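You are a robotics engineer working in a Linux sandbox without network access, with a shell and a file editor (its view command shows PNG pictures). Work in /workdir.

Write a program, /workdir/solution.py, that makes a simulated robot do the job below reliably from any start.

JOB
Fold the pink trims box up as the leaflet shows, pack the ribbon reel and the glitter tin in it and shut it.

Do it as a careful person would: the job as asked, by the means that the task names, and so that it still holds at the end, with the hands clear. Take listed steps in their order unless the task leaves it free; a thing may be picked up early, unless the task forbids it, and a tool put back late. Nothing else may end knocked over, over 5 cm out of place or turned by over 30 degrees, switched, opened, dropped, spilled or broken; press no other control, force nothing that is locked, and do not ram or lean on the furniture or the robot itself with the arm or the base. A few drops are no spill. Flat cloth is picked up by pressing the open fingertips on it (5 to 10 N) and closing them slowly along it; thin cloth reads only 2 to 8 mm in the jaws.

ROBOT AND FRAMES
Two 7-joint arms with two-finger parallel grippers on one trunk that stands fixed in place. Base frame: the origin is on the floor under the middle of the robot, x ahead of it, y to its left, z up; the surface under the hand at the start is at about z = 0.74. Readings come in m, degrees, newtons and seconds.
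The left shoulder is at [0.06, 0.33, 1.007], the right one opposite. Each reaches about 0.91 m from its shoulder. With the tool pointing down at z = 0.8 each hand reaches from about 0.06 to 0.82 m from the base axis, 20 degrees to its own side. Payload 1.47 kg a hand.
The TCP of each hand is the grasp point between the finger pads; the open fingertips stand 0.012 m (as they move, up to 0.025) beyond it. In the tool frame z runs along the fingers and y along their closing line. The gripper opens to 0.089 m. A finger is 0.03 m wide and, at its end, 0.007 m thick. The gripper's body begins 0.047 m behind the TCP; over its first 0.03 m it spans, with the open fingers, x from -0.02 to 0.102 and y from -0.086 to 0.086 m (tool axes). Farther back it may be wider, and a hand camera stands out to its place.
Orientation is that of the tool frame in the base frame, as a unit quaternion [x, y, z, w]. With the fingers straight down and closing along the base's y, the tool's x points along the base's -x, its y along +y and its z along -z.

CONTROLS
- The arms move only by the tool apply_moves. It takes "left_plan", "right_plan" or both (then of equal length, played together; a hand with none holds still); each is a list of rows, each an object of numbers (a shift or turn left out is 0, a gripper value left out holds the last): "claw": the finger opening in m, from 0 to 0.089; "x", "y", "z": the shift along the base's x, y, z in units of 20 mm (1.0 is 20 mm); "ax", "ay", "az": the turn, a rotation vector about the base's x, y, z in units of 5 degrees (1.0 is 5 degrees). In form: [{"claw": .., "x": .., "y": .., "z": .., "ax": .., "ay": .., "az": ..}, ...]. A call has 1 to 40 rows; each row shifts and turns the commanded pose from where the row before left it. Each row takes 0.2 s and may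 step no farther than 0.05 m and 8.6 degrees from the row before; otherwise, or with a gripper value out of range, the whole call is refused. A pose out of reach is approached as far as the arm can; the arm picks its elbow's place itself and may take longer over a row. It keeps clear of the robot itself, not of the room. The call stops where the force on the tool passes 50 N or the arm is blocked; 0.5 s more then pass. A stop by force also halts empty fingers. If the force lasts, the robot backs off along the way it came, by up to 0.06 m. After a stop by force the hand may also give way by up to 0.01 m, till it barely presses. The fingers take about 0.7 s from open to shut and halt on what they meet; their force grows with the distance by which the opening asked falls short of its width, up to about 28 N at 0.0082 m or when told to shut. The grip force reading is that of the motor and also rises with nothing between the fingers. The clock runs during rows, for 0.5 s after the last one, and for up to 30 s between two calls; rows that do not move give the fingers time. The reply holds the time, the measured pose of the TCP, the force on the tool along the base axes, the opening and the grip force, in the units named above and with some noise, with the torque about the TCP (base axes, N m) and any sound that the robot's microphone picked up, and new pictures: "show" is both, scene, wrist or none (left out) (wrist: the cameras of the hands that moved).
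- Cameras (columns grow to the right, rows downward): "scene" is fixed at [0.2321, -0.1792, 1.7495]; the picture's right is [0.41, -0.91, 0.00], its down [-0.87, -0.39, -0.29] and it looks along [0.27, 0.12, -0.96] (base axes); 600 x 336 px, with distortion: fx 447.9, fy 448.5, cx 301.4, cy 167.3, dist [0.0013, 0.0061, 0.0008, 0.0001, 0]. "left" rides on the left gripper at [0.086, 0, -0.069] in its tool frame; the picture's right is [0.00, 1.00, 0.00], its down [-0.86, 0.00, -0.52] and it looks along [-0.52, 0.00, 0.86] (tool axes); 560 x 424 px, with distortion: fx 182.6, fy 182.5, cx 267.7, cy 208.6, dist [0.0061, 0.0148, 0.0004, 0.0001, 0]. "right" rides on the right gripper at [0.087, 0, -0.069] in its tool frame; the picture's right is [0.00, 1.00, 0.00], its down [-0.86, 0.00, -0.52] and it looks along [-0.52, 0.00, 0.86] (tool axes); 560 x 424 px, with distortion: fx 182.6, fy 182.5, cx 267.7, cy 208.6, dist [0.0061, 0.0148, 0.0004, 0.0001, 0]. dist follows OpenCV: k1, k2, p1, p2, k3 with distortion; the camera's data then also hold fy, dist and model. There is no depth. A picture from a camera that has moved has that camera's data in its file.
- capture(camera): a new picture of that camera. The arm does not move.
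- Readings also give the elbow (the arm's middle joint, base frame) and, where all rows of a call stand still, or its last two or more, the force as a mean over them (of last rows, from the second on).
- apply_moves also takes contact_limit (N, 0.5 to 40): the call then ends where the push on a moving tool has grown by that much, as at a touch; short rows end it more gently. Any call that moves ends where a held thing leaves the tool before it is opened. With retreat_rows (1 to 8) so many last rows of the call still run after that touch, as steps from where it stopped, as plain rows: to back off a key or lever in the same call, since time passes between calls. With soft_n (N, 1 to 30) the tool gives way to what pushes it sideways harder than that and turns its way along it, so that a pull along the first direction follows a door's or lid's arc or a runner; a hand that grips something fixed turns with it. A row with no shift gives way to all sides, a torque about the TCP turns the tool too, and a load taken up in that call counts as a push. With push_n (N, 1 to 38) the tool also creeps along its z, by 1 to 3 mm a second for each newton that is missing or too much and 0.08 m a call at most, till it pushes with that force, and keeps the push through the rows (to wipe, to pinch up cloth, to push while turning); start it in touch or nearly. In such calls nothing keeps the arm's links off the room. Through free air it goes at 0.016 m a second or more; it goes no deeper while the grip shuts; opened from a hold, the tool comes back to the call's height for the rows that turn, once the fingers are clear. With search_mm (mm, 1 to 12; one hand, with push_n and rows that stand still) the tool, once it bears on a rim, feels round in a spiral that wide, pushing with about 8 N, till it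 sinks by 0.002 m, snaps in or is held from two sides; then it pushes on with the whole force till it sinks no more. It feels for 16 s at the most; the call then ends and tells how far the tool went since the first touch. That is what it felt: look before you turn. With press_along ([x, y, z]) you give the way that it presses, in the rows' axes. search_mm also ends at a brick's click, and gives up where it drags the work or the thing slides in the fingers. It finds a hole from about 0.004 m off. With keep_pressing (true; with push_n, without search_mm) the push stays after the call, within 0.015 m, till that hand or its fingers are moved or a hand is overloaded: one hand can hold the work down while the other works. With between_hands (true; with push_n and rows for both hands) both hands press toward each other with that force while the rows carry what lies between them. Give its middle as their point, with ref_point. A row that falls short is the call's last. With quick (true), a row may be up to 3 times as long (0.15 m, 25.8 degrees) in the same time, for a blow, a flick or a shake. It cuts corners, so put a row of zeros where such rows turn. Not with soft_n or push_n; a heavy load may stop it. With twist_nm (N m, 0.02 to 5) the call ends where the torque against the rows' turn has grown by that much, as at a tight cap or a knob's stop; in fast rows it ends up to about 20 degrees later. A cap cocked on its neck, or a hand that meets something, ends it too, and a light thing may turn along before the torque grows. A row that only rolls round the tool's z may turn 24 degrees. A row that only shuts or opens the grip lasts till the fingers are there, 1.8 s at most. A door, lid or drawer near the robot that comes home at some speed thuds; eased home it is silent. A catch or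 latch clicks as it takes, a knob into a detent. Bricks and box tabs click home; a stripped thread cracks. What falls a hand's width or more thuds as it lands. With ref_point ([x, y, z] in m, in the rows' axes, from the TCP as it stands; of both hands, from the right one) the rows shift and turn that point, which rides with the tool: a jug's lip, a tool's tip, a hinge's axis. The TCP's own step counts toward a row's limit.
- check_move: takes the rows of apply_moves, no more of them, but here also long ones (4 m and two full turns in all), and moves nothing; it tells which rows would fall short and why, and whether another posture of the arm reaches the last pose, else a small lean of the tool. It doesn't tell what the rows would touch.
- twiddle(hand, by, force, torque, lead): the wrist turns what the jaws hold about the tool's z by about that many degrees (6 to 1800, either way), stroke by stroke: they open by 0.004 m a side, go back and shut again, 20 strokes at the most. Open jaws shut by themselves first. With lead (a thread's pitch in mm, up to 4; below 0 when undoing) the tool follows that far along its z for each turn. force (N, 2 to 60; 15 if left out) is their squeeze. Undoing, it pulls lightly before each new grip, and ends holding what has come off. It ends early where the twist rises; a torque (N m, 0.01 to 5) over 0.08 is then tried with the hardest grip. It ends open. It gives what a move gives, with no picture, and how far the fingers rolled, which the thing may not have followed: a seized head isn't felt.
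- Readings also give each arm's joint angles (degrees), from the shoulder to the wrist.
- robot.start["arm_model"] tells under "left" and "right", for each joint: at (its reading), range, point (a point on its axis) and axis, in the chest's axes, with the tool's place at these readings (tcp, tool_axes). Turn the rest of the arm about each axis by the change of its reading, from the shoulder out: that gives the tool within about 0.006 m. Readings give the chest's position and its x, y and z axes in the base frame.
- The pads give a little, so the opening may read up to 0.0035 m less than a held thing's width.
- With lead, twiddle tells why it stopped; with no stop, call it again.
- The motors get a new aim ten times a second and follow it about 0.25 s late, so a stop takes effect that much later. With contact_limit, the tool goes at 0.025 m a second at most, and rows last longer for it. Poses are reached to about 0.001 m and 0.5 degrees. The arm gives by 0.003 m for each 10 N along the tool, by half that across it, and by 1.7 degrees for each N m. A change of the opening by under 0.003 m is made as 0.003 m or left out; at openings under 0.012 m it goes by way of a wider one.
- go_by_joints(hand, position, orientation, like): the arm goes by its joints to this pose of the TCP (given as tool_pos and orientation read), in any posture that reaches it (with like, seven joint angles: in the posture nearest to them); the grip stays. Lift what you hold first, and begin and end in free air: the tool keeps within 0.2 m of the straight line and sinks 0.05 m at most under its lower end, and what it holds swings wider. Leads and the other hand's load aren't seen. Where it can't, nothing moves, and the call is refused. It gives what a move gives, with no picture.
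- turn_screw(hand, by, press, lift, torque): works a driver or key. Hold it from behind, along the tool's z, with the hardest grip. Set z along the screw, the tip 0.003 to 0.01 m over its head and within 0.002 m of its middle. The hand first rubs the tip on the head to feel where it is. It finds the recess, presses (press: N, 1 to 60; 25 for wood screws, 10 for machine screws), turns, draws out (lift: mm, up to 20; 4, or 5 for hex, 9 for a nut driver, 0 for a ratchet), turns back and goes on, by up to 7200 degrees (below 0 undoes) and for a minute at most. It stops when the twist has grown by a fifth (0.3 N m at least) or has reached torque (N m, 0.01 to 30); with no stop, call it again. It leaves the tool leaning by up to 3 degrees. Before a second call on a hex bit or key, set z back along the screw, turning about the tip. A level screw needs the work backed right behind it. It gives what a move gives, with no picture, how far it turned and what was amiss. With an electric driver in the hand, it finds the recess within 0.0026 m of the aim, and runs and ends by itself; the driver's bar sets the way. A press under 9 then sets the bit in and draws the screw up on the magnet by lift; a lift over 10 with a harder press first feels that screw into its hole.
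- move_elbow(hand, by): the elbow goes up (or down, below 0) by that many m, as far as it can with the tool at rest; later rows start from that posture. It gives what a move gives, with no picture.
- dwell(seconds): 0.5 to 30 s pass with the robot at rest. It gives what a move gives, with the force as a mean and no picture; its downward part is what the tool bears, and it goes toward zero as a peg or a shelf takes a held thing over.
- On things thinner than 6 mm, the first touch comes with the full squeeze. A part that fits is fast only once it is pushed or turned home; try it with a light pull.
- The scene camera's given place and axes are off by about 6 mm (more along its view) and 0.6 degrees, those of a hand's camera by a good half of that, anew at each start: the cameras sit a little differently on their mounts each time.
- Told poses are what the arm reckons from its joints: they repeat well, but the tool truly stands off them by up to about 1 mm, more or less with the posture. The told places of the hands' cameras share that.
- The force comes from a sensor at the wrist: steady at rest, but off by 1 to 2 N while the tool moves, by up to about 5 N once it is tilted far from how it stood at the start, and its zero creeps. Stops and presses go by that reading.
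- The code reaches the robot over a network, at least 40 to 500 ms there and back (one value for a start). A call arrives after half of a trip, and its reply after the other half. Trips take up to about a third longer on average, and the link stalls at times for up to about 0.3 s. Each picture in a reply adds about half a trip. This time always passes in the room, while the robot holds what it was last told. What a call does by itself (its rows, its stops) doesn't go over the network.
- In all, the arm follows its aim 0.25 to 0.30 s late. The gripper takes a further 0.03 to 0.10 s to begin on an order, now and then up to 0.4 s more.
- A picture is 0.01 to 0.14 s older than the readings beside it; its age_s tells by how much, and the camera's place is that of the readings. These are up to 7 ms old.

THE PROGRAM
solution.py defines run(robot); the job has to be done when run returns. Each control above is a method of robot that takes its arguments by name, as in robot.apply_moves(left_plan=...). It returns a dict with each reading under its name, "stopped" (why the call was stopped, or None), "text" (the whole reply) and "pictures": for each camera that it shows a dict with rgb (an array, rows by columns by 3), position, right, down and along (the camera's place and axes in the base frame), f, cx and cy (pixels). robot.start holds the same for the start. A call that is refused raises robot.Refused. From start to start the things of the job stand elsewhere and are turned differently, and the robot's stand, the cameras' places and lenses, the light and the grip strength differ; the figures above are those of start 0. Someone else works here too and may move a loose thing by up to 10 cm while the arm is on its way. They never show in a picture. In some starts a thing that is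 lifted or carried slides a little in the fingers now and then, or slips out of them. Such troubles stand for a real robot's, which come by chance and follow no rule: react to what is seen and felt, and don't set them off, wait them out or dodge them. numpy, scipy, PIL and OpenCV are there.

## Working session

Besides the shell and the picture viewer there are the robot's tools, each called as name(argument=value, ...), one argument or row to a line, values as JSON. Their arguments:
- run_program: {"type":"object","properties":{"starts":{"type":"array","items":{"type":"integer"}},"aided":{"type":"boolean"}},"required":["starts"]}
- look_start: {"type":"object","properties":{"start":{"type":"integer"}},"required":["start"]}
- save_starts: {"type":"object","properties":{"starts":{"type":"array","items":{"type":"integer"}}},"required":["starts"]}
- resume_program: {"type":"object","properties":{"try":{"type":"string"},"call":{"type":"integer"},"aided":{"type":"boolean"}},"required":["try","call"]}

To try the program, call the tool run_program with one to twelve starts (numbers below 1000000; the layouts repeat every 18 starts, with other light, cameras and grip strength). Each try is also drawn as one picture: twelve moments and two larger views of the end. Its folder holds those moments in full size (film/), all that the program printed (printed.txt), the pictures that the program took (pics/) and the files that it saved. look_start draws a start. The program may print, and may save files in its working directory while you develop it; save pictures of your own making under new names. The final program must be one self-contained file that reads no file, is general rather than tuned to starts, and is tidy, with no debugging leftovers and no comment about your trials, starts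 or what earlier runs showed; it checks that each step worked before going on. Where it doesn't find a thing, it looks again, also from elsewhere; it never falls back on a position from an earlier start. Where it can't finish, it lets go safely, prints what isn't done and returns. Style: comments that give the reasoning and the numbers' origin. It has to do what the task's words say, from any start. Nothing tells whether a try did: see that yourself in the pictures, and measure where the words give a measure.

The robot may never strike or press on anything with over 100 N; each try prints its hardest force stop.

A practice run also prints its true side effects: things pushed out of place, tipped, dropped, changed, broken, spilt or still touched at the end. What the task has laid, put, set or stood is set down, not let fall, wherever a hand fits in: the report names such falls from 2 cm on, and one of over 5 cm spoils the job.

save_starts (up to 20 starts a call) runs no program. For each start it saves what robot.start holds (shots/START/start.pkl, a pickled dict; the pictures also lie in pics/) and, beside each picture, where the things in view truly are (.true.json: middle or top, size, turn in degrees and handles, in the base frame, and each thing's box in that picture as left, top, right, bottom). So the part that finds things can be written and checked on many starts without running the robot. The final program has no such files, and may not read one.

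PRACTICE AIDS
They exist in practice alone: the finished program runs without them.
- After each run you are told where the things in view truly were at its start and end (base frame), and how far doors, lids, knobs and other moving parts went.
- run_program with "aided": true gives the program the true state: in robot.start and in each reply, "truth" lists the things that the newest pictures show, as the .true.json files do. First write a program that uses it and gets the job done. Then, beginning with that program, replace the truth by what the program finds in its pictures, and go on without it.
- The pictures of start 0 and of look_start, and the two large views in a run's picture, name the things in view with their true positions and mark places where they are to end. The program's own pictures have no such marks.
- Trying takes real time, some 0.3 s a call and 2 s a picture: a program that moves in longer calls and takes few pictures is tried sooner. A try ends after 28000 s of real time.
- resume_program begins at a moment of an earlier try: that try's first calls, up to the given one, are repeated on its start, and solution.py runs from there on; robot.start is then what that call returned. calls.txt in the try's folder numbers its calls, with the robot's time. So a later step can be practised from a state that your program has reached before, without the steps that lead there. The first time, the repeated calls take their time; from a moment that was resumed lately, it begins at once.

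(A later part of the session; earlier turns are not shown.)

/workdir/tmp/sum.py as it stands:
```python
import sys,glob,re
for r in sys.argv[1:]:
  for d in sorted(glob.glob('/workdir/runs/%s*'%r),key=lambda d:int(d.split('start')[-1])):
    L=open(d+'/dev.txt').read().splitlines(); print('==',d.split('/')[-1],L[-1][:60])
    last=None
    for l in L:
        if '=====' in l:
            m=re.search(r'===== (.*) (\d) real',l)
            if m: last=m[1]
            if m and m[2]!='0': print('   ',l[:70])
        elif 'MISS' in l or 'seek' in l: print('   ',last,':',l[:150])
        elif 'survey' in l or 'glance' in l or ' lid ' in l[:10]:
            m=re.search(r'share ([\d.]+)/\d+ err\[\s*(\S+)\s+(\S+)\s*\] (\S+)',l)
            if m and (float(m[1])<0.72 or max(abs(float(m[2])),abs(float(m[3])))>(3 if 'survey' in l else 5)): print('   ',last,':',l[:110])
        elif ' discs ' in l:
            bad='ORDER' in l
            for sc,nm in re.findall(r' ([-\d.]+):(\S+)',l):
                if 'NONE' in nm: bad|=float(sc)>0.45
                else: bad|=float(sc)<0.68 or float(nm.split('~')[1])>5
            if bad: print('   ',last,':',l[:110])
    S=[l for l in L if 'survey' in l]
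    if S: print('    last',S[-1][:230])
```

run_program(
  starts=[204,206,210,211,212,215,198,199,200,201,202,203],
  aided=true,
)

```text
start 204: the program ran to its end; ended at 1021 s after 459 calls; force stops 0; side effects: none; picture: runs/066_start204/film.png
truly, at the start (base frame, m): pink trims box middle [0.525, -0.113, 0.741], turned -157.0 degrees; ribbon reel middle [0.597, 0.185, 0.755], turned 18.0 degrees; pink trims box inside top [0.526, -0.115, 0.743], turned -157.0 degrees; glitter tin middle [0.569, 0.271, 0.754], turned 18.0 degrees; pink trims box right side middle [0.416, -0.159, 0.741], turned to -0.0 degrees (shut 90.0, open 0.0); pink trims box right front ear middle [0.378, -0.069, 0.741], turned to -0.0 degrees (shut 90.0, open 0.0); pink trims box right back ear middle [0.454, -0.249, 0.741], turned to 0.0 degrees (shut 90.0, open 0.0); pink trims box front wall middle [0.487, -0.022, 0.741], turned to -0.0 degrees (shut 90.0, open 0.0); pink trims box back wall middle [0.563, -0.204, 0.741], turned to -0.0 degrees (shut 90.0, open 0.0); pink trims box wall top middle [0.475, 0.005, 0.741], turned to -0.0 degrees (shut 90.0, open 0.0); pink trims box inner wall middle [0.464, 0.032, 0.741], turned to -0.0 degrees (shut 90.0, open 0.0); pink trims box right lid wing middle [0.501, -0.334, 0.741], turned to 0.0 degrees (shut 90.0, open 0.0); pink trims box left side middle [0.634, -0.067, 0.741], turned to -0.0 degrees (shut 90.0, open 0.0); ribbon board middle [0.583, 0.228, 0.743], turned 18.0 degrees; pink trims box lid middle [0.599, -0.289, 0.741], turned to 0.0 degrees (shut 90.0, open 0.0); pink trims box left front ear middle [0.596, 0.023, 0.741], turned to -0.0 degrees (shut 90.0, open 0.0)
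truly, at the end (base frame, m): ribbon board middle [0.583, 0.228, 0.743], turned 18.0 degrees; pink trims box wall top middle [0.524, 0.062, 0.795], turned to 82.5 degrees (shut 90.0, open 0.0); pink trims box front wall middle [0.524, 0.065, 0.768], turned to 89.5 degrees (shut 90.0, open 0.0); pink trims box inner wall middle [0.524, 0.058, 0.769], turned to 96.7 degrees (shut 90.0, open 0.0); pink trims box right side middle [0.433, -0.007, 0.768], turned to 89.8 degrees (shut 90.0, open 0.0); pink trims box right lid wing middle [0.44, -0.011, 0.773], turned to 98.3 degrees (shut 90.0, open 0.0)
truly, parts that move: pink trims box right side turns from 90 (shut) to 0 (open) degrees: -0 at the start, -0 to 130 on the way, 89.8 at the end; pink trims box right front ear turns from 90 (shut) to 0 (open) degrees: -0 at the start, -0 to 140 on the way, 89.6 at the end; pink trims box right back ear turns from 90 (shut) to 0 (open) degrees: 0 at the start, 0 to 162.1 on the way, 91.4 at the end; pink trims box front wall turns from 90 (shut) to 0 (open) degrees: -0 at the start, -0 to 89.9 on the way, 89.5 at the end; pink trims box back wall turns from 90 (shut) to 0 (open) degrees: -0 at the start, -0.2 to 90.6 on the way, 87.9 at the end; pink trims box wall top turns from 90 (shut) to 0 (open) degrees: -0 at the start, -0 to 96.7 on the way, 82.5 at the end; pink trims box inner wall turns from 90 (shut) to 0 (open) degrees: -0 at the start, -0 to 108.4 on the way, 96.7 at the end; pink trims box right lid wing turns from 90 (shut) to 0 (open) degrees: 0 at the start, -0.2 to 172 on the way, 98.3 at the end
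The box is folded, packed and shut.

start 206: the program ran to its end; ended at 1573 s after 537 calls; force stops 0; side effects: none; picture: runs/066_start206/film.png
truly, at the start (base frame, m): pink trims box middle [0.345, -0.152, 0.741], turned 174.0 degrees; ribbon reel middle [0.324, 0.138, 0.755], turned 4.0 degrees; pink trims box inside top [0.345, -0.153, 0.743], turned 174.0 degrees; glitter tin middle [0.319, 0.228, 0.754], turned 4.0 degrees; pink trims box left side middle [0.463, -0.164, 0.741], turned to -0.0 degrees (shut 90.0, open 0.0); pink trims box left back ear middle [0.452, -0.261, 0.741], turned to 0.0 degrees (shut 90.0, open 0.0); pink trims box left front ear middle [0.473, -0.067, 0.741], turned to -0.0 degrees (shut 90.0, open 0.0); pink trims box back wall middle [0.334, -0.249, 0.741], turned to -0.0 degrees (shut 90.0, open 0.0); pink trims box front wall middle [0.356, -0.054, 0.741], turned to -0.0 degrees (shut 90.0, open 0.0); trims box leaflet middle [0.724, -0.166, 0.873], turned -101.0 degrees; pink trims box left lid wing middle [0.43, -0.356, 0.741], turned to 0.0 degrees (shut 90.0, open 0.0); pink trims box wall top middle [0.359, -0.024, 0.741], turned to -0.0 degrees (shut 90.0, open 0.0); pink trims box inner wall middle [0.362, 0.005, 0.741], turned to -0.0 degrees (shut 90.0, open 0.0); pink trims box lid middle [0.324, -0.342, 0.741], turned to 0.0 degrees (shut 90.0, open 0.0); ribbon board middle [0.322, 0.183, 0.743], turned 4.0 degrees; pink trims box right back ear middle [0.217, -0.236, 0.741], turned to 0.0 degrees (shut 90.0, open 0.0)
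truly, at the end (base frame, m): ribbon board middle [0.322, 0.183, 0.743], turned 4.0 degrees; pink trims box wall top middle [0.442, 0.075, 0.795], turned to 83.1 degrees (shut 90.0, open 0.0); pink trims box front wall middle [0.442, 0.079, 0.768], turned to 89.5 degrees (shut 90.0, open 0.0); pink trims box inner wall middle [0.442, 0.071, 0.769], turned to 96.1 degrees (shut 90.0, open 0.0); pink trims box right side middle [0.349, 0.008, 0.768], turned to 89.7 degrees (shut 90.0, open 0.0); pink trims box lid middle [0.441, 0.0, 0.792], turned to 94.4 degrees (shut 90.0, open 0.0)
truly, parts that move: pink trims box left side turns from 90 (shut) to 0 (open) degrees: -0 at the start, -0 to 130 on the way, 89.7 at the end; pink trims box left back ear turns from 90 (shut) to 0 (open) degrees: 0 at the start, 0 to 161.7 on the way, 91.1 at the end; pink trims box left front ear turns from 90 (shut) to 0 (open) degrees: -0 at the start, -0 to 136.8 on the way, 89.6 at the end; pink trims box back wall turns from 90 (shut) to 0 (open) degrees: -0 at the start, -0.4 to 90.6 on the way, 87.9 at the end; pink trims box front wall turns from 90 (shut) to 0 (open) degrees: -0 at the start, -0 to 89.9 on the way, 89.5 at the end; pink trims box left lid wing turns from 90 (shut) to 0 (open) degrees: 0 at the start, 0 to 172 on the way, 98.6 at the end; pink trims box wall top turns from 90 (shut) to 0 (open) degrees: -0 at the start, -0 to 96.7 on the way, 83.1 at the end; pink trims box inner wall turns from 90 (shut) to 0 (open) degrees: -0 at the start, -0 to 109 on the way, 96.1 at the end
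The box is folded, packed and shut.

start 210: the program ran to its end; ended at 1158 s after 432 calls; force stops 0; side effects: none; picture: runs/066_start210/film.png
truly, at the start (base frame, m): pink trims box middle [0.426, -0.142, 0.741], turned 175.0 degrees; ribbon reel middle [0.437, 0.113, 0.755], turned -11.0 degrees; pink trims box inside top [0.426, -0.144, 0.743], turned 175.0 degrees; glitter tin middle [0.454, 0.202, 0.754], turned -11.0 degrees; ribbon board middle [0.445, 0.158, 0.743], turned -11.0 degrees; pink trims box inner wall middle [0.439, 0.015, 0.741], turned to 0.0 degrees (shut 90.0, open 0.0); pink trims box back wall middle [0.418, -0.24, 0.741], turned to -0.0 degrees (shut 90.0, open 0.0); pink trims box wall top middle [0.437, -0.015, 0.741], turned to -0.0 degrees (shut 90.0, open 0.0); pink trims box right back ear middle [0.3, -0.23, 0.741], turned to 0.0 degrees (shut 90.0, open 0.0); pink trims box lid middle [0.41, -0.333, 0.741], turned to 0.0 degrees (shut 90.0, open 0.0); pink trims box front wall middle [0.434, -0.044, 0.741], turned to -0.0 degrees (shut 90.0, open 0.0); pink trims box left back ear middle [0.536, -0.249, 0.741], turned to 0.0 degrees (shut 90.0, open 0.0); pink trims box right side middle [0.308, -0.133, 0.741], turned to -0.0 degrees (shut 90.0, open 0.0); pink trims box left front ear middle [0.552, -0.055, 0.741], turned to -0.0 degrees (shut 90.0, open 0.0); pink trims box left side middle [0.544, -0.152, 0.741], turned to -0.0 degrees (shut 90.0, open 0.0); pink trims box right lid wing middle [0.303, -0.327, 0.741], turned to 0.0 degrees (shut 90.0, open 0.0)
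truly, at the end (base frame, m): pink trims box middle [0.426, -0.154, 0.741], turned 179.0 degrees; ribbon reel middle [0.39, -0.153, 0.752], turned -11.0 degrees; glitter tin middle [0.461, -0.156, 0.751], turned -11.0 degrees; ribbon board middle [0.446, 0.158, 0.743], turned -11.0 degrees; pink trims box right back ear middle [0.362, -0.22, 0.768], turned to 90.7 degrees (shut 90.0, open 0.0); pink trims box back wall middle [0.424, -0.226, 0.768], turned to 87.8 degrees (shut 90.0, open 0.0)
truly, parts that move: pink trims box inner wall turns from 90 (shut) to 0 (open) degrees: 0 at the start, 0 to 109.9 on the way, 95.4 at the end; pink trims box back wall turns from 90 (shut) to 0 (open) degrees: -0 at the start, -0.3 to 90.5 on the way, 87.8 at the end; pink trims box wall top turns from 90 (shut) to 0 (open) degrees: -0 at the start, -0 to 96.9 on the way, 83.7 at the end; pink trims box right back ear turns from 90 (shut) to 0 (open) degrees: 0 at the start, 0 to 157.1 on the way, 90.7 at the end; pink trims box lid turns from 90 (shut) to 0 (open) degrees: 0 at the start, -0.1 to 93.2 on the way, 93.2 at the end; pink trims box front wall turns from 90 (shut) to 0 (open) degrees: -0 at the start, -0 to 90 on the way, 89.5 at the end; pink trims box left back ear turns from 90 (shut) to 0 (open) degrees: 0 at the start, 0 to 161.8 on the way, 90.8 at the end; pink trims box right side turns from 90 (shut) to 0 (open) degrees: -0 at the start, -0 to 125.6 on the way, 89.6 at the end
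The box is folded, packed and shut.

start 211: the program ran to its end; ended at 984 s after 452 calls; force stops 0; side effects: none; picture: runs/066_start211/film.png
truly, at the start (base frame, m): pink trims box middle [0.448, -0.21, 0.741], turned 174.0 degrees; ribbon reel middle [0.542, 0.099, 0.755], turned 43.0 degrees; pink trims box inside top [0.448, -0.212, 0.743], turned 174.0 degrees; glitter tin middle [0.48, 0.165, 0.754], turned 43.0 degrees; pink trims box back wall middle [0.437, -0.308, 0.741], turned to -0.0 degrees (shut 90.0, open 0.0); pink trims box left side middle [0.566, -0.223, 0.741], turned to -0.0 degrees (shut 90.0, open 0.0); pink trims box left back ear middle [0.554, -0.32, 0.741], turned to 0.0 degrees (shut 90.0, open 0.0); pink trims box right side middle [0.331, -0.197, 0.741], turned to -0.0 degrees (shut 90.0, open 0.0); pink trims box front wall middle [0.459, -0.112, 0.741], turned to -0.0 degrees (shut 90.0, open 0.0); pink trims box right back ear middle [0.32, -0.293, 0.741], turned to 0.0 degrees (shut 90.0, open 0.0); pink trims box lid middle [0.427, -0.4, 0.741], turned to 0.0 degrees (shut 90.0, open 0.0); ribbon board middle [0.511, 0.132, 0.743], turned 43.0 degrees; pink trims box wall top middle [0.463, -0.083, 0.741], turned to -0.0 degrees (shut 90.0, open 0.0); pink trims box left front ear middle [0.576, -0.126, 0.741], turned to -0.0 degrees (shut 90.0, open 0.0); pink trims box left lid wing middle [0.532, -0.415, 0.741], turned to 0.0 degrees (shut 90.0, open 0.0); pink trims box inner wall middle [0.466, -0.053, 0.741], turned to 0.0 degrees (shut 90.0, open 0.0)
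truly, at the end (base frame, m): ribbon board middle [0.511, 0.132, 0.743], turned 43.0 degrees; pink trims box wall top middle [0.454, 0.009, 0.795], turned to 82.1 degrees (shut 90.0, open 0.0); pink trims box front wall middle [0.454, 0.012, 0.768], turned to 89.5 degrees (shut 90.0, open 0.0); pink trims box inner wall middle [0.454, 0.005, 0.769], turned to 97.0 degrees (shut 90.0, open 0.0)
truly, parts that move: pink trims box back wall turns from 90 (shut) to 0 (open) degrees: -0 at the start, -0.3 to 90.5 on the way, 87.7 at the end; pink trims box left side turns from 90 (shut) to 0 (open) degrees: -0 at the start, -0 to 131 on the way, 89.7 at the end; pink trims box left back ear turns from 90 (shut) to 0 (open) degrees: 0 at the start, 0 to 160.2 on the way, 89.5 at the end; pink trims box right side turns from 90 (shut) to 0 (open) degrees: -0 at the start, -0 to 130.2 on the way, 89.6 at the end; pink trims box front wall turns from 90 (shut) to 0 (open) degrees: -0 at the start, -0 to 89.9 on the way, 89.5 at the end; pink trims box right back ear turns from 90 (shut) to 0 (open) degrees: 0 at the start, 0 to 157 on the way, 89.5 at the end; pink trims box lid turns from 90 (shut) to 0 (open) degrees: 0 at the start, -0.1 to 93.2 on the way, 93.2 at the end; pink trims box wall top turns from 90 (shut) to 0 (open) degrees: -0 at the start, -0 to 97 on the way, 82.1 at the end
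The box is folded, packed and shut.

start 212: the program ran to its end; ended at 920 s after 418 calls; force stops 0; side effects: none; picture: runs/066_start212/film.png
truly, at the start (base frame, m): pink trims box middle [0.48, -0.197, 0.741], turned -141.0 degrees; ribbon reel middle [0.492, 0.206, 0.755], turned -147.0 degrees; pink trims box inside top [0.481, -0.199, 0.743], turned -141.0 degrees; glitter tin middle [0.541, 0.131, 0.754], turned -147.0 degrees; pink trims box back wall middle [0.542, -0.273, 0.741], turned to -0.0 degrees (shut 90.0, open 0.0); pink trims box right side middle [0.389, -0.272, 0.741], turned to 0.0 degrees (shut 90.0, open 0.0); pink trims box right back ear middle [0.451, -0.347, 0.741], turned to 0.0 degrees (shut 90.0, open 0.0); pink trims box front wall middle [0.418, -0.121, 0.741], turned to -0.0 degrees (shut 90.0, open 0.0); pink trims box left side middle [0.572, -0.123, 0.741], turned to -0.0 degrees (shut 90.0, open 0.0); pink trims box left back ear middle [0.633, -0.198, 0.741], turned to 0.0 degrees (shut 90.0, open 0.0); pink trims box lid middle [0.601, -0.345, 0.741], turned to 0.0 degrees (shut 90.0, open 0.0); pink trims box right front ear middle [0.327, -0.196, 0.741], turned to -0.0 degrees (shut 90.0, open 0.0); pink trims box wall top middle [0.399, -0.098, 0.741], turned to -0.0 degrees (shut 90.0, open 0.0); pink trims box right lid wing middle [0.52, -0.416, 0.741], turned to 0.0 degrees (shut 90.0, open 0.0); ribbon board middle [0.517, 0.168, 0.743], turned -147.0 degrees; pink trims box left front ear middle [0.51, -0.047, 0.741], turned to -0.0 degrees (shut 90.0, open 0.0)
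truly, at the end (base frame, m): ribbon board middle [0.517, 0.168, 0.743], turned -147.0 degrees; pink trims box wall top middle [0.49, 0.022, 0.795], turned to 84.4 degrees (shut 90.0, open 0.0); pink trims box front wall middle [0.49, 0.025, 0.768], turned to 89.5 degrees (shut 90.0, open 0.0); pink trims box inner wall middle [0.49, 0.018, 0.769], turned to 94.8 degrees (shut 90.0, open 0.0)
truly, parts that move: pink trims box back wall turns from 90 (shut) to 0 (open) degrees: -0 at the start, -0.2 to 90.5 on the way, 87.8 at the end; pink trims box right side turns from 90 (shut) to 0 (open) degrees: 0 at the start, 0 to 130.3 on the way, 89.8 at the end; pink trims box right back ear turns from 90 (shut) to 0 (open) degrees: 0 at the start, 0 to 162.3 on the way, 91.1 at the end; pink trims box front wall turns from 90 (shut) to 0 (open) degrees: -0 at the start, -0 to 89.9 on the way, 89.5 at the end; pink trims box left side turns from 90 (shut) to 0 (open) degrees: -0 at the start, -0 to 130.7 on the way, 89.7 at the end; pink trims box left back ear turns from 90 (shut) to 0 (open) degrees: 0 at the start, 0 to 159.6 on the way, 90.9 at the end; pink trims box lid turns from 90 (shut) to 0 (open) degrees: 0 at the start, -0.1 to 93.3 on the way, 93.3 at the end; pink trims box right front ear turns from 90 (shut) to 0 (open) degrees: -0 at the start, -0 to 134.2 on the way, 89.6 at the end
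The box is folded, packed and shut.

start 215: the program ran to its end; ended at 986 s after 451 calls; force stops 0; side effects: none; picture: runs/066_start215/film.png
truly, at the start (base frame, m): pink trims box middle [0.339, -0.089, 0.741], turned 174.0 degrees; ribbon reel middle [0.481, 0.186, 0.755], turned 104.0 degrees; pink trims box inside top [0.339, -0.09, 0.743], turned 174.0 degrees; glitter tin middle [0.393, 0.165, 0.754], turned 104.0 degrees; pink trims box left side middle [0.457, -0.101, 0.741], turned to -0.0 degrees (shut 90.0, open 0.0); pink trims box left back ear middle [0.446, -0.198, 0.741], turned to 0.0 degrees (shut 90.0, open 0.0); pink trims box back wall middle [0.329, -0.186, 0.741], turned to -0.0 degrees (shut 90.0, open 0.0); pink trims box left front ear middle [0.467, -0.004, 0.741], turned to -0.0 degrees (shut 90.0, open 0.0); pink trims box left lid wing middle [0.425, -0.293, 0.741], turned to 0.0 degrees (shut 90.0, open 0.0); ribbon board middle [0.437, 0.175, 0.743], turned 104.0 degrees; pink trims box lid middle [0.319, -0.279, 0.741], turned to 0.0 degrees (shut 90.0, open 0.0); pink trims box front wall middle [0.349, 0.009, 0.741], turned to -0.0 degrees (shut 90.0, open 0.0); pink trims box wall top middle [0.353, 0.039, 0.741], turned to -0.0 degrees (shut 90.0, open 0.0); pink trims box inner wall middle [0.356, 0.068, 0.741], turned to -0.0 degrees (shut 90.0, open 0.0); pink trims box right side middle [0.222, -0.076, 0.741], turned to -0.0 degrees (shut 90.0, open 0.0); pink trims box right back ear middle [0.211, -0.173, 0.741], turned to 0.0 degrees (shut 90.0, open 0.0)
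truly, at the end (base frame, m): pink trims box middle [0.447, -0.022, 0.741], turned 180.0 degrees; ribbon board middle [0.437, 0.175, 0.743], turned 104.0 degrees; pink trims box wall top middle [0.447, 0.046, 0.795], turned to 82.3 degrees (shut 90.0, open 0.0); pink trims box front wall middle [0.447, 0.049, 0.768], turned to 89.5 degrees (shut 90.0, open 0.0); pink trims box inner wall middle [0.447, 0.042, 0.769], turned to 96.8 degrees (shut 90.0, open 0.0); pink trims box lid flap middle [0.447, 0.038, 0.77], turned to 86.6 degrees (shut 90.0, open 0.0); pink trims box right side middle [0.355, -0.022, 0.768], turned to 89.7 degrees (shut 90.0, open 0.0); pink trims box right lid wing middle [0.362, -0.026, 0.773], turned to 98.1 degrees (shut 90.0, open 0.0); pink trims box lid middle [0.447, -0.029, 0.793], turned to 93.2 degrees (shut 90.0, open 0.0)
truly, parts that move: pink trims box left side turns from 90 (shut) to 0 (open) degrees: -0 at the start, -0 to 130.5 on the way, 89.7 at the end; pink trims box left back ear turns from 90 (shut) to 0 (open) degrees: 0 at the start, 0 to 160.6 on the way, 91.1 at the end; pink trims box back wall turns from 90 (shut) to 0 (open) degrees: -0 at the start, -0.4 to 90.6 on the way, 87.8 at the end; pink trims box left front ear turns from 90 (shut) to 0 (open) degrees: -0 at the start, -0 to 137.4 on the way, 89.6 at the end; pink trims box left lid wing turns from 90 (shut) to 0 (open) degrees: 0 at the start, 0 to 172 on the way, 98.2 at the end; pink trims box lid turns from 90 (shut) to 0 (open) degrees: 0 at the start, -0.1 to 93.2 on the way, 93.2 at the end; pink trims box front wall turns from 90 (shut) to 0 (open) degrees: -0 at the start, -0 to 89.9 on the way, 89.5 at the end; pink trims box wall top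 turns from 90 (shut) to 0 (open) degrees: -0 at the start, -0 to 97 on the way, 82.3 at the end
The box is folded, packed and shut.

start 198: the program ran to its end; ended at 963 s after 434 calls; force stops 0; side effects: none; picture: runs/066_start198/film.png
truly, at the start (base frame, m): pink trims box middle [0.537, -0.191, 0.741], turned 168.0 degrees; ribbon reel middle [0.443, 0.145, 0.755], turned -130.0 degrees; pink trims box inside top [0.536, -0.193, 0.743], turned 168.0 degrees; glitter tin middle [0.512, 0.087, 0.754], turned -130.0 degrees; ribbon board middle [0.477, 0.116, 0.743], turned -130.0 degrees; pink trims box right back ear middle [0.401, -0.261, 0.741], turned to 0.0 degrees (shut 90.0, open 0.0); pink trims box right side middle [0.421, -0.166, 0.741], turned to -0.0 degrees (shut 90.0, open 0.0); pink trims box inner wall middle [0.57, -0.037, 0.741], turned to -0.0 degrees (shut 90.0, open 0.0); pink trims box right lid wing middle [0.391, -0.358, 0.741], turned to 0.0 degrees (shut 90.0, open 0.0); pink trims box back wall middle [0.516, -0.287, 0.741], turned to -0.0 degrees (shut 90.0, open 0.0); pink trims box wall top middle [0.564, -0.066, 0.741], turned to -0.0 degrees (shut 90.0, open 0.0); pink trims box lid middle [0.496, -0.378, 0.741], turned to 0.0 degrees (shut 90.0, open 0.0); pink trims box right front ear middle [0.442, -0.071, 0.741], turned to -0.0 degrees (shut 90.0, open 0.0); pink trims box front wall middle [0.558, -0.095, 0.741], turned to -0.0 degrees (shut 90.0, open 0.0); pink trims box lid flap middle [0.477, -0.465, 0.741], turned to 0.0 degrees (shut 90.0, open 0.0); pink trims box left back ear middle [0.631, -0.312, 0.741], turned to 0.0 degrees (shut 90.0, open 0.0)
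truly, at the end (base frame, m): pink trims box middle [0.495, -0.049, 0.741], turned 177.0 degrees; ribbon board middle [0.477, 0.116, 0.743], turned -130.0 degrees; pink trims box wall top middle [0.498, 0.02, 0.795], turned to 82.0 degrees (shut 90.0, open 0.0); pink trims box front wall middle [0.498, 0.023, 0.768], turned to 89.5 degrees (shut 90.0, open 0.0); pink trims box inner wall middle [0.498, 0.016, 0.769], turned to 97.2 degrees (shut 90.0, open 0.0)
truly, parts that move: pink trims box right back ear turns from 90 (shut) to 0 (open) degrees: 0 at the start, 0 to 159.6 on the way, 90.8 at the end; pink trims box right side turns from 90 (shut) to 0 (open) degrees: -0 at the start, -0 to 127.5 on the way, 89.7 at the end; pink trims box inner wall turns from 90 (shut) to 0 (open) degrees: -0 at the start, -0 to 108.9 on the way, 97.2 at the end; pink trims box right lid wing turns from 90 (shut) to 0 (open) degrees: 0 at the start, 0 to 172 on the way, 98 at the end; pink trims box back wall turns from 90 (shut) to 0 (open) degrees: -0 at the start, -0.4 to 90.5 on the way, 87.8 at the end; pink trims box wall top turns from 90 (shut) to 0 (open) degrees: -0 at the start, -0 to 90.4 on the way, 82 at the end; pink trims box lid turns from 90 (shut) to 0 (open) degrees: 0 at the start, -0.1 to 93.6 on the way, 93.6 at the end; pink trims box right front ear turns from 90 (shut) to 0 (open) degrees: -0 at the start, -0 to 138.5 on the way, 89.6 at the end
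The box is folded, packed and shut.

start 199: the program ran to its end; ended at 1048 s after 455 calls; force stops 0; side effects: none; picture: runs/066_start199/film.png
truly, at the start (base frame, m): pink trims box middle [0.593, -0.159, 0.741], turned 144.0 degrees; ribbon reel middle [0.617, 0.14, 0.755], turned 53.0 degrees; pink trims box inside top [0.592, -0.16, 0.743], turned 144.0 degrees; glitter tin middle [0.545, 0.194, 0.754], turned 53.0 degrees; pink trims box right back ear middle [0.441, -0.169, 0.741], turned to 0.0 degrees (shut 90.0, open 0.0); pink trims box right lid wing middle [0.393, -0.253, 0.741], turned to 0.0 degrees (shut 90.0, open 0.0); ribbon board middle [0.581, 0.167, 0.743], turned 53.0 degrees; pink trims box back wall middle [0.536, -0.238, 0.741], turned to -0.0 degrees (shut 90.0, open 0.0); pink trims box right side middle [0.498, -0.089, 0.741], turned to -0.0 degrees (shut 90.0, open 0.0); pink trims box lid middle [0.481, -0.314, 0.741], turned to -0.0 degrees (shut 90.0, open 0.0); pink trims box right front ear middle [0.555, -0.011, 0.741], turned to -0.0 degrees (shut 90.0, open 0.0); pink trims box lid flap middle [0.429, -0.385, 0.741], turned to 0.0 degrees (shut 90.0, open 0.0); pink trims box left lid wing middle [0.566, -0.379, 0.741], turned to 0.0 degrees (shut 90.0, open 0.0); pink trims box left back ear middle [0.632, -0.307, 0.741], turned to 0.0 degrees (shut 90.0, open 0.0); pink trims box front wall middle [0.651, -0.079, 0.741], turned to -0.0 degrees (shut 90.0, open 0.0); pink trims box left side middle [0.689, -0.228, 0.741], turned to -0.0 degrees (shut 90.0, open 0.0)
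truly, at the end (base frame, m): pink trims box middle [0.591, -0.027, 0.741], turned -160.0 degrees; ribbon board middle [0.581, 0.167, 0.743], turned 53.0 degrees
truly, parts that move: pink trims box right back ear turns from 90 (shut) to 0 (open) degrees: 0 at the start, 0 to 162.2 on the way, 91.7 at the end; pink trims box right lid wing turns from 90 (shut) to 0 (open) degrees: 0 at the start, 0 to 172 on the way, 98.3 at the end; pink trims box back wall turns from 90 (shut) to 0 (open) degrees: -0 at the start, -0.4 to 90.6 on the way, 87.8 at the end; pink trims box right side turns from 90 (shut) to 0 (open) degrees: -0 at the start, -0 to 126.7 on the way, 89.7 at the end; pink trims box lid turns from 90 (shut) to 0 (open) degrees: -0 at the start, -0.1 to 92.7 on the way, 92.7 at the end; pink trims box right front ear turns from 90 (shut) to 0 (open) degrees: -0 at the start, -0 to 144.4 on the way, 89.6 at the end; pink trims box lid flap turns from 90 (shut) to 0 (open) degrees: 0 at the start, 0 to 130 on the way, 87.1 at the end; pink trims box left lid wing turns from 90 (shut) to 0 (open) degrees: 0 at the start, 0 to 172 on the way, 98.6 at the end
The box is folded, packed and shut.

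start 200: the program ran to its end; ended at 993 s after 421 calls; force stops 0; side effects: none; picture: runs/066_start200/film.png
truly, at the start (base frame, m): pink trims box middle [0.459, -0.156, 0.741], turned 169.0 degrees; ribbon reel middle [0.476, 0.114, 0.755], turned -115.0 degrees; pink trims box inside top [0.458, -0.157, 0.743], turned 169.0 degrees; glitter tin middle [0.557, 0.076, 0.754], turned -115.0 degrees; pink trims box back wall middle [0.44, -0.252, 0.741], turned to -0.0 degrees (shut 90.0, open 0.0); pink trims box right back ear middle [0.325, -0.229, 0.741], turned to 0.0 degrees (shut 90.0, open 0.0); ribbon board middle [0.517, 0.095, 0.743], turned -115.0 degrees; pink trims box lid middle [0.423, -0.343, 0.741], turned to 0.0 degrees (shut 90.0, open 0.0); pink trims box right lid wing middle [0.317, -0.327, 0.741], turned to 0.0 degrees (shut 90.0, open 0.0); pink trims box right side middle [0.343, -0.133, 0.741], turned to -0.0 degrees (shut 90.0, open 0.0); pink trims box left back ear middle [0.556, -0.273, 0.741], turned to 0.0 degrees (shut 90.0, open 0.0); pink trims box inner wall middle [0.488, -0.001, 0.741], turned to -0.0 degrees (shut 90.0, open 0.0); pink trims box left lid wing middle [0.528, -0.366, 0.741], turned to 0.0 degrees (shut 90.0, open 0.0); pink trims box lid flap middle [0.407, -0.43, 0.741], turned to 0.0 degrees (shut 90.0, open 0.0); pink trims box left side middle [0.575, -0.178, 0.741], turned to -0.0 degrees (shut 90.0, open 0.0); pink trims box front wall middle [0.477, -0.059, 0.741], turned to -0.0 degrees (shut 90.0, open 0.0)
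truly, at the end (base frame, m): ribbon board middle [0.517, 0.095, 0.743], turned -115.0 degrees; pink trims box wall top middle [0.463, 0.002, 0.795], turned to 83.7 degrees (shut 90.0, open 0.0); pink trims box front wall middle [0.463, 0.005, 0.768], turned to 89.5 degrees (shut 90.0, open 0.0); pink trims box inner wall middle [0.463, -0.002, 0.769], turned to 95.5 degrees (shut 90.0, open 0.0); pink trims box lid flap middle [0.463, -0.006, 0.771], turned to 86.7 degrees (shut 90.0, open 0.0)
truly, parts that move: pink trims box back wall turns from 90 (shut) to 0 (open) degrees: -0 at the start, -0.5 to 90.5 on the way, 87.7 at the end; pink trims box right back ear turns from 90 (shut) to 0 (open) degrees: 0 at the start, 0 to 157.5 on the way, 90 at the end; pink trims box lid turns from 90 (shut) to 0 (open) degrees: 0 at the start, -0.2 to 93.1 on the way, 93.1 at the end; pink trims box right lid wing turns from 90 (shut) to 0 (open) degrees: 0 at the start, 0 to 172 on the way, 98.3 at the end; pink trims box right side turns from 90 (shut) to 0 (open) degrees: -0 at the start, -0 to 127.5 on the way, 89.6 at the end; pink trims box left back ear turns from 90 (shut) to 0 (open) degrees: 0 at the start, 0 to 160.6 on the way, 90.1 at the end; pink trims box inner wall turns from 90 (shut) to 0 (open) degrees: -0 at the start, -0 to 108.9 on the way, 95.5 at the end; pink trims box left lid wing turns from 90 (shut) to 0 (open) degrees: 0 at the start, 0 to 172 on the way, 98.6 at the end
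The box is folded, packed and shut.

start 201: the program ran to its end; ended at 976 s after 438 calls; force stops 0; side effects: none; picture: runs/066_start201/film.png
truly, at the start (base frame, m): pink trims box middle [0.529, -0.085, 0.741], turned -147.0 degrees; ribbon reel middle [0.619, 0.218, 0.755], turned 68.0 degrees; pink trims box inside top [0.53, -0.086, 0.743], turned -147.0 degrees; glitter tin middle [0.535, 0.252, 0.754], turned 68.0 degrees; pink trims box back wall middle [0.582, -0.168, 0.741], turned to -0.0 degrees (shut 90.0, open 0.0); pink trims box right back ear middle [0.482, -0.231, 0.741], turned to 0.0 degrees (shut 90.0, open 0.0); pink trims box lid middle [0.632, -0.246, 0.741], turned to 0.0 degrees (shut 90.0, open 0.0); pink trims box right lid wing middle [0.544, -0.306, 0.741], turned to 0.0 degrees (shut 90.0, open 0.0); pink trims box right side middle [0.429, -0.149, 0.741], turned to -0.0 degrees (shut 90.0, open 0.0); pink trims box lid flap middle [0.68, -0.32, 0.741], turned to 0.0 degrees (shut 90.0, open 0.0); pink trims box left lid wing middle [0.724, -0.191, 0.741], turned to 0.0 degrees (shut 90.0, open 0.0); pink trims box left back ear middle [0.681, -0.103, 0.741], turned to 0.0 degrees (shut 90.0, open 0.0); pink trims box left side middle [0.628, -0.021, 0.741], turned to -0.0 degrees (shut 90.0, open 0.0); pink trims box front wall middle [0.476, -0.002, 0.741], turned to -0.0 degrees (shut 90.0, open 0.0); pink trims box right front ear middle [0.377, -0.066, 0.741], turned to -0.0 degrees (shut 90.0, open 0.0); pink trims box wall top middle [0.46, 0.023, 0.741], turned to -0.0 degrees (shut 90.0, open 0.0)
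truly, at the end (base frame, m): pink trims box middle [0.523, 0.04, 0.741], turned -160.0 degrees; pink trims box wall top middle [0.5, 0.105, 0.795], turned to 82.5 degrees (shut 90.0, open 0.0); pink trims box front wall middle [0.499, 0.108, 0.768], turned to 89.5 degrees (shut 90.0, open 0.0); ribbon board middle [0.577, 0.235, 0.743], turned 68.0 degrees; pink trims box lid flap middle [0.503, 0.097, 0.77], turned to 86.7 degrees (shut 90.0, open 0.0); pink trims box right side middle [0.437, 0.009, 0.768], turned to 89.6 degrees (shut 90.0, open 0.0); pink trims box lid middle [0.526, 0.034, 0.793], turned to 93.1 degrees (shut 90.0, open 0.0)
truly, parts that move: pink trims box back wall turns from 90 (shut) to 0 (open) degrees: -0 at the start, -1.2 to 90.5 on the way, 87.7 at the end; pink trims box right back ear turns from 90 (shut) to 0 (open) degrees: 0 at the start, 0 to 148.5 on the way, 89.5 at the end; pink trims box lid turns from 90 (shut) to 0 (open) degrees: 0 at the start, -0.2 to 93.1 on the way, 93.1 at the end; pink trims box right lid wing turns from 90 (shut) to 0 (open) degrees: 0 at the start, 0 to 172 on the way, 97.9 at the end; pink trims box right side turns from 90 (shut) to 0 (open) degrees: -0 at the start, -0 to 129.9 on the way, 89.6 at the end; pink trims box lid flap turns from 90 (shut) to 0 (open) degrees: 0 at the start, 0 to 129.8 on the way, 86.7 at the end; pink trims box left lid wing turns from 90 (shut) to 0 (open) degrees: 0 at the start, 0 to 172 on the way, 98.2 at the end; pink trims box left back ear turns from 90 (shut) to 0 (open) degrees: 0 at the start, 0 to 160.7 on the way, 89.5 at the end
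The box is folded, packed and shut.

start 202: the program ran to its end; ended at 1155 s after 465 calls; force stops 0; side effects: none; picture: runs/066_start202/film.png
truly, at the start (base frame, m): pink trims box middle [0.578, -0.284, 0.741], turned 177.0 degrees; ribbon reel middle [0.566, 0.013, 0.755], turned 99.0 degrees; pink trims box inside top [0.578, -0.286, 0.743], turned 177.0 degrees; glitter tin middle [0.477, -0.001, 0.754], turned 99.0 degrees; ribbon board middle [0.521, 0.006, 0.743], turned 99.0 degrees; pink trims box right side middle [0.46, -0.278, 0.741], turned to -0.0 degrees (shut 90.0, open 0.0); pink trims box right back ear middle [0.455, -0.376, 0.741], turned to 0.0 degrees (shut 90.0, open 0.0); pink trims box inner wall middle [0.585, -0.127, 0.741], turned to -0.0 degrees (shut 90.0, open 0.0); pink trims box right front ear middle [0.465, -0.181, 0.741], turned to -0.0 degrees (shut 90.0, open 0.0); pink trims box wall top middle [0.584, -0.156, 0.741], turned to -0.0 degrees (shut 90.0, open 0.0); pink trims box right lid wing middle [0.461, -0.473, 0.741], turned to 0.0 degrees (shut 90.0, open 0.0); pink trims box back wall middle [0.573, -0.382, 0.741], turned to -0.0 degrees (shut 90.0, open 0.0); pink trims box front wall middle [0.582, -0.186, 0.741], turned to -0.0 degrees (shut 90.0, open 0.0); pink trims box lid middle [0.568, -0.475, 0.741], turned to 0.0 degrees (shut 90.0, open 0.0); pink trims box left side middle [0.696, -0.29, 0.741], turned to -0.0 degrees (shut 90.0, open 0.0); pink trims box left back ear middle [0.691, -0.387, 0.741], turned to 0.0 degrees (shut 90.0, open 0.0)
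truly, at the end (base frame, m): pink trims box middle [0.534, -0.138, 0.741], turned 180.0 degrees
truly, parts that move: pink trims box right side turns from 90 (shut) to 0 (open) degrees: -0 at the start, -0 to 126.8 on the way, 89.8 at the end; pink trims box right back ear turns from 90 (shut) to 0 (open) degrees: 0 at the start, 0 to 161.3 on the way, 91.3 at the end; pink trims box inner wall turns from 90 (shut) to 0 (open) degrees: -0 at the start, -0 to 108.8 on the way, 98.5 at the end; pink trims box right front ear turns from 90 (shut) to 0 (open) degrees: -0 at the start, -0 to 136.1 on the way, 89.6 at the end; pink trims box wall top turns from 90 (shut) to 0 (open) degrees: -0 at the start, -0 to 96.3 on the way, 80.6 at the end; pink trims box right lid wing turns from 90 (shut) to 0 (open) degrees: 0 at the start, -0.1 to 172 on the way, 99 at the end; pink trims box back wall turns from 90 (shut) to 0 (open) degrees: -0 at the start, -0.2 to 90.6 on the way, 87.9 at the end; pink trims box front wall turns from 90 (shut) to 0 (open) degrees: -0 at the start, -0 to 89.9 on the way, 89.5 at the end
The box is folded, packed and shut.

start 203: the program ran to its end; ended at 1032 s after 456 calls; force stops 0; side effects: none; picture: runs/066_start203/film.png
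truly, at the start (base frame, m): pink trims box middle [0.46, -0.197, 0.741], turned -34.0 degrees; ribbon reel middle [0.433, 0.257, 0.755], turned -150.0 degrees; pink trims box inside top [0.461, -0.196, 0.743], turned -34.0 degrees; glitter tin middle [0.478, 0.179, 0.754], turned -150.0 degrees; pink trims box right side middle [0.558, -0.263, 0.741], turned to -0.0 degrees (shut 90.0, open 0.0); pink trims box right back ear middle [0.613, -0.182, 0.741], turned to 0.0 degrees (shut 90.0, open 0.0); pink trims box right front ear middle [0.503, -0.344, 0.741], turned to -0.0 degrees (shut 90.0, open 0.0); pink trims box back wall middle [0.515, -0.116, 0.741], turned to -0.0 degrees (shut 90.0, open 0.0); pink trims box front wall middle [0.405, -0.278, 0.741], turned to -0.0 degrees (shut 90.0, open 0.0); pink trims box wall top middle [0.388, -0.303, 0.741], turned to -0.0 degrees (shut 90.0, open 0.0); ribbon board middle [0.456, 0.218, 0.743], turned -150.0 degrees; pink trims box right lid wing middle [0.658, -0.096, 0.741], turned to 0.0 degrees (shut 90.0, open 0.0); pink trims box inner wall middle [0.372, -0.328, 0.741], turned to 0.0 degrees (shut 90.0, open 0.0); pink trims box lid middle [0.567, -0.039, 0.741], turned to 0.0 degrees (shut 90.0, open 0.0); pink trims box left side middle [0.362, -0.131, 0.741], turned to -0.0 degrees (shut 90.0, open 0.0); pink trims box left back ear middle [0.417, -0.05, 0.741], turned to 0.0 degrees (shut 90.0, open 0.0)
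truly, at the end (base frame, m): pink trims box middle [0.449, -0.119, 0.741], turned -39.0 degrees; ribbon board middle [0.456, 0.218, 0.743], turned -150.0 degrees
truly, parts that move: pink trims box right side turns from 90 (shut) to 0 (open) degrees: -0 at the start, -0 to 130.4 on the way, 89.7 at the end; pink trims box right back ear turns from 90 (shut) to 0 (open) degrees: 0 at the start, 0 to 161.5 on the way, 91.6 at the end; pink trims box right front ear turns from 90 (shut) to 0 (open) degrees: -0 at the start, -0 to 138.2 on the way, 89.6 at the end; pink trims box back wall turns from 90 (shut) to 0 (open) degrees: -0 at the start, -0.2 to 90.6 on the way, 87.9 at the end; pink trims box front wall turns from 90 (shut) to 0 (open) degrees: -0 at the start, -0 to 90 on the way, 89.5 at the end; pink trims box wall top turns from 90 (shut) to 0 (open) degrees: -0 at the start, -0 to 96.7 on the way, 82.6 at the end; pink trims box right lid wing turns from 90 (shut) to 0 (open) degrees: 0 at the start, 0 to 172 on the way, 98.4 at the end; pink trims box inner wall turns from 90 (shut) to 0 (open) degrees: 0 at the start, 0 to 109.3 on the way, 96.5 at the end
The box is folded, packed and shut.
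```

```bash
cd /workdir; python tmp/sum.py 066 | cut -c1-200; grep -h "lid up" runs/066*/dev.txt; for d in runs/066*; do grep -c "place \[" $d/dev.txt; done | tr '\n' ' '; cp -r src src_066
```

```text
== 066_start198 #434 ===== end real 1302 sim 963
    pack the ribbon reel : #357 glance 491 -61 178.1 share 0.62/87 err[1.5 1.6] -0.2
    shut the lid : #433 survey 497 -52 177.2 share 0.87/800 err[-2.2  3.6] -0.4 | FW=83/90 WT=82/82 IW=101/97 BW=89/88 lid=89/94 
    last #433 survey 497 -52 177.2 share 0.87/800 err[-2.2  3.6] -0.4 | FW=83/90 WT=82/82 IW=101/97 BW=89/88 lid=89/94 LF=90/86 RS=88/90 RLW=86/98 RBE=88/? RFE=90/90 LS=92/90 LLW=91/98 LBE=85/91 LFE=9
== 066_start199 #455 ===== end real 1513 sim 1048
    pack the ribbon reel : #362 glance 596 -6 160.1 share 0.62/105 err[2.1 0.2] 0.1
    shut the lid : #411 glance 594 -31 200.2 share 0.68/114 err[-0.7  0.3] 0.3
    last #454 survey 592 -25 199.8 share 0.92/855 err[-1.  -1.7] 0.0 | FW=88/90 WT=85/82 IW=104/97 BW=83/88 lid=93/93 LF=90/87 RS=89/90 RLW=90/98 RBE=84/92 RFE=90/? LS=90/90 LLW=90/99 LBE=85/92 LFE=82
== 066_start200 #421 ===== end real 1358 sim 993
    pack the ribbon reel : #344 glance 462 -78 179.7 share 0.64/103 err[-0.3  0.3] 0.3
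    last #420 survey 466 -68 180.4 share 0.92/666 err[-2.3  2.2] 0.0 | FW=84/90 WT=81/84 IW=100/96 BW=86/88 lid=91/93 LF=90/87 RS=90/90 RLW=90/98 RBE=87/? RFE=80/? LS=91/90 LLW=91/99 LBE=86/90 LFE=90/
== 066_start201 #438 ===== end real 1350 sim 976
    raise the front wall : #184 glance 525 -85 213.2 share 0.70/118 err[ 0.4 -0.5] -0.3
    pack the ribbon reel : #343 glance 531 24 179.7 share 0.64/88 err[-0.2  0.8] -0.1
    last #437 survey 524 43 200.1 share 0.91/805 err[-1.5 -2.5] 0.2 | FW=90/90 WT=80/82 IW=99/97 BW=81/88 lid=95/93 LF=90/87 RS=89/90 RLW=91/98 RBE=90/? RFE=85/? LS=91/90 LLW=90/98 LBE=90/90 LFE=86/90
== 066_start202 #465 ===== end real 1514 sim 1155
    shut the lid : #464 survey 534 -135 179.4 share 0.91/834 err[-0.  -3.2] -0.2 | FW=89/90 WT=84/81 IW=103/98 BW=81/88 lid=96/94
    last #464 survey 534 -135 179.4 share 0.91/834 err[-0.  -3.2] -0.2 | FW=89/90 WT=84/81 IW=103/98 BW=81/88 lid=96/94 LF=90/86 RS=90/90 RLW=91/99 RBE=90/91 RFE=86/? LS=90/90 LLW=89/99 LBE=90/91 LFE=
== 066_start203 #456 ===== end real 1497 sim 1032
    fold in the right back ear : #125 glance 460 -120 400.0 share 0.70/115 err[-0.3 -0.4] 0.2
    roll the inner wall over : #227 glance 462 -119 399.6 share 0.63/182 err[2.2 0.4] 0.5
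    pack the glitter tin : #389 discs loose 1  0.83:tin~3.2 0.48:NONE(273,256)
    pack the glitter tin : #398 glance 457 -108 320.9 share 0.64/100 err[-1.  -0.2] -0.2
    last #455 survey 448 -120 320.6 share 0.90/784 err[-0.4 -1.4] -0.2 | FW=88/90 WT=84/83 IW=103/96 BW=82/88 lid=95/93 LF=90/86 RS=90/90 RLW=90/98 RBE=90/92 RFE=86/? LS=90/90 LLW=83/98 LBE=90/92 LFE=
== 066_start204 #459 ===== end real 1394 sim 1020
    pack the ribbon reel : #365 glance 525 29 179.6 share 0.68/111 err[0.  0.1] 0.2
    shut the lid : #399 glance 528 30 178.7 share 0.71/101 err[-2.7 -0.9] -0.9
    last #458 survey 525 -9 180.5 share 0.89/964 err[-0.5  2. ] 0.5 | FW=84/90 WT=76/82 IW=97/97 BW=86/88 lid=89/94 LF=91/86 RS=89/90 RLW=90/98 RBE=86/? RFE=89/? LS=91/90 LLW=88/98 LBE=86/91 LFE=89/90
== 066_start206 #537 ===== end real 1994 sim 1573
    find the box : #3 seek leaflet [766.5 -34.9  -4. ] 0.48
    pack the ribbon reel : #362 discs loose 2  0.87:tin~4.2 0.66:reel~3.5
    pack the glitter tin : #391 glance 441 -5 179.0 share 0.66/105 err[-0.6  1.2] -0.2
    #448 ===== shut the lid 1 real 1447 sim 1065
    #470 ===== shut the lid 2 real 1587 sim 1191
    #492 ===== shut the lid 3 real 1719 sim 1313
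    #514 ===== shut the lid 4 real 1861 sim 1440
    last #536 survey 442 5 179.2 share 0.89/780 err[-1.6  1.7] 0.0 | FW=86/90 WT=74/83 IW=98/96 BW=86/88 lid=89/94 LF=91/86 RS=90/90 RLW=90/98 RBE=87/91 RFE=90/90 LS=91/90 LLW=90/99 LBE=86/? LFE=87/? 
== 066_start210 #432 ===== end real 1547 sim 1158
    pack the ribbon reel : #356 glance 425 -165 179.7 share 0.65/107 err[0.9 0.2] -0.1
    shut the lid : #389 glance 427 -167 179.6 share 0.66/142 err[-0.9  2.2] -0.1
    last #431 survey 425 -153 178.6 share 0.90/758 err[ 0.3 -0.9] -0.1 | FW=88/90 WT=84/84 IW=103/95 BW=83/88 lid=94/93 LF=90/87 RS=90/90 RLW=89/99 RBE=90/91 RFE=87/? LS=90/90 LLW=90/99 LBE=90/91 LFE=
== 066_start211 #452 ===== end real 1366 sim 984
    #55 ===== fold up a side 1 real 142 sim 118
    pack the ribbon reel : #376 glance 451 -67 179.6 share 0.70/101 err[1.6 0.8] -0.0
    last #451 survey 453 -61 178.6 share 0.93/733 err[-0.3  0.9] -0.1 | FW=85/90 WT=80/82 IW=99/97 BW=85/88 lid=92/93 LF=90/87 RS=90/90 RLW=91/98 RBE=86/? RFE=84/? LS=90/90 LLW=92/98 LBE=86/90 LFE=78/
== 066_start212 #418 ===== end real 1306 sim 920
    pack the ribbon reel : #337 discs close 1  0.85:reel~5.1
    pack the ribbon reel : #342 glance 483 -60 177.5 share 0.66/106 err[0.9 2.6] -0.2
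    last #417 survey 489 -49 177.3 share 0.83/827 err[-1.6  2.6] -0.4 | FW=82/90 WT=81/84 IW=99/95 BW=89/88 lid=90/93 LF=90/86 RS=90/90 RLW=83/98 RBE=85/? RFE=90/? LS=91/90 LLW=91/98 LBE=84/91 LFE=90/
== 066_start215 #451 ===== end real 1422 sim 986
    pack the ribbon reel : #349 discs loose 2  0.91:reel~0.9 0.87:tin~5.5
    shut the lid : #450 survey 448 -18 179.8 share 0.93/826 err[-1.7 -3.8] 0.2 | FW=90/90 WT=84/82 IW=103/97 BW=80/88 lid=96/93 L
    last #450 survey 448 -18 179.8 share 0.93/826 err[-1.7 -3.8] 0.2 | FW=90/90 WT=84/82 IW=103/97 BW=80/88 lid=96/93 LF=90/87 RS=89/90 RLW=91/98 RBE=90/? RFE=84/? LS=91/90 LLW=91/98 LBE=90/91 LFE=85/
#406 lid up [    0.  -6922.4]
#426 lid up [    0.  -7125.2]
#393 lid up [    0.  -6381.8]
#409 lid up [    0.  -6236.5]
#437 lid up [    0.  -6149.2]
#426 lid up [    0.  -6226.5]
#430 lid up [    0.  -6756.8]
#421 lid up [    0.  -5933.1]
#405 lid up [    0. -6056.]
#424 lid up [    0.  -6190.7]
#390 lid up [    0. -6207.]
#423 lid up [    0.  -7093.4]
2 7 1 4 14 4 7 4 16 1 1 18 
```

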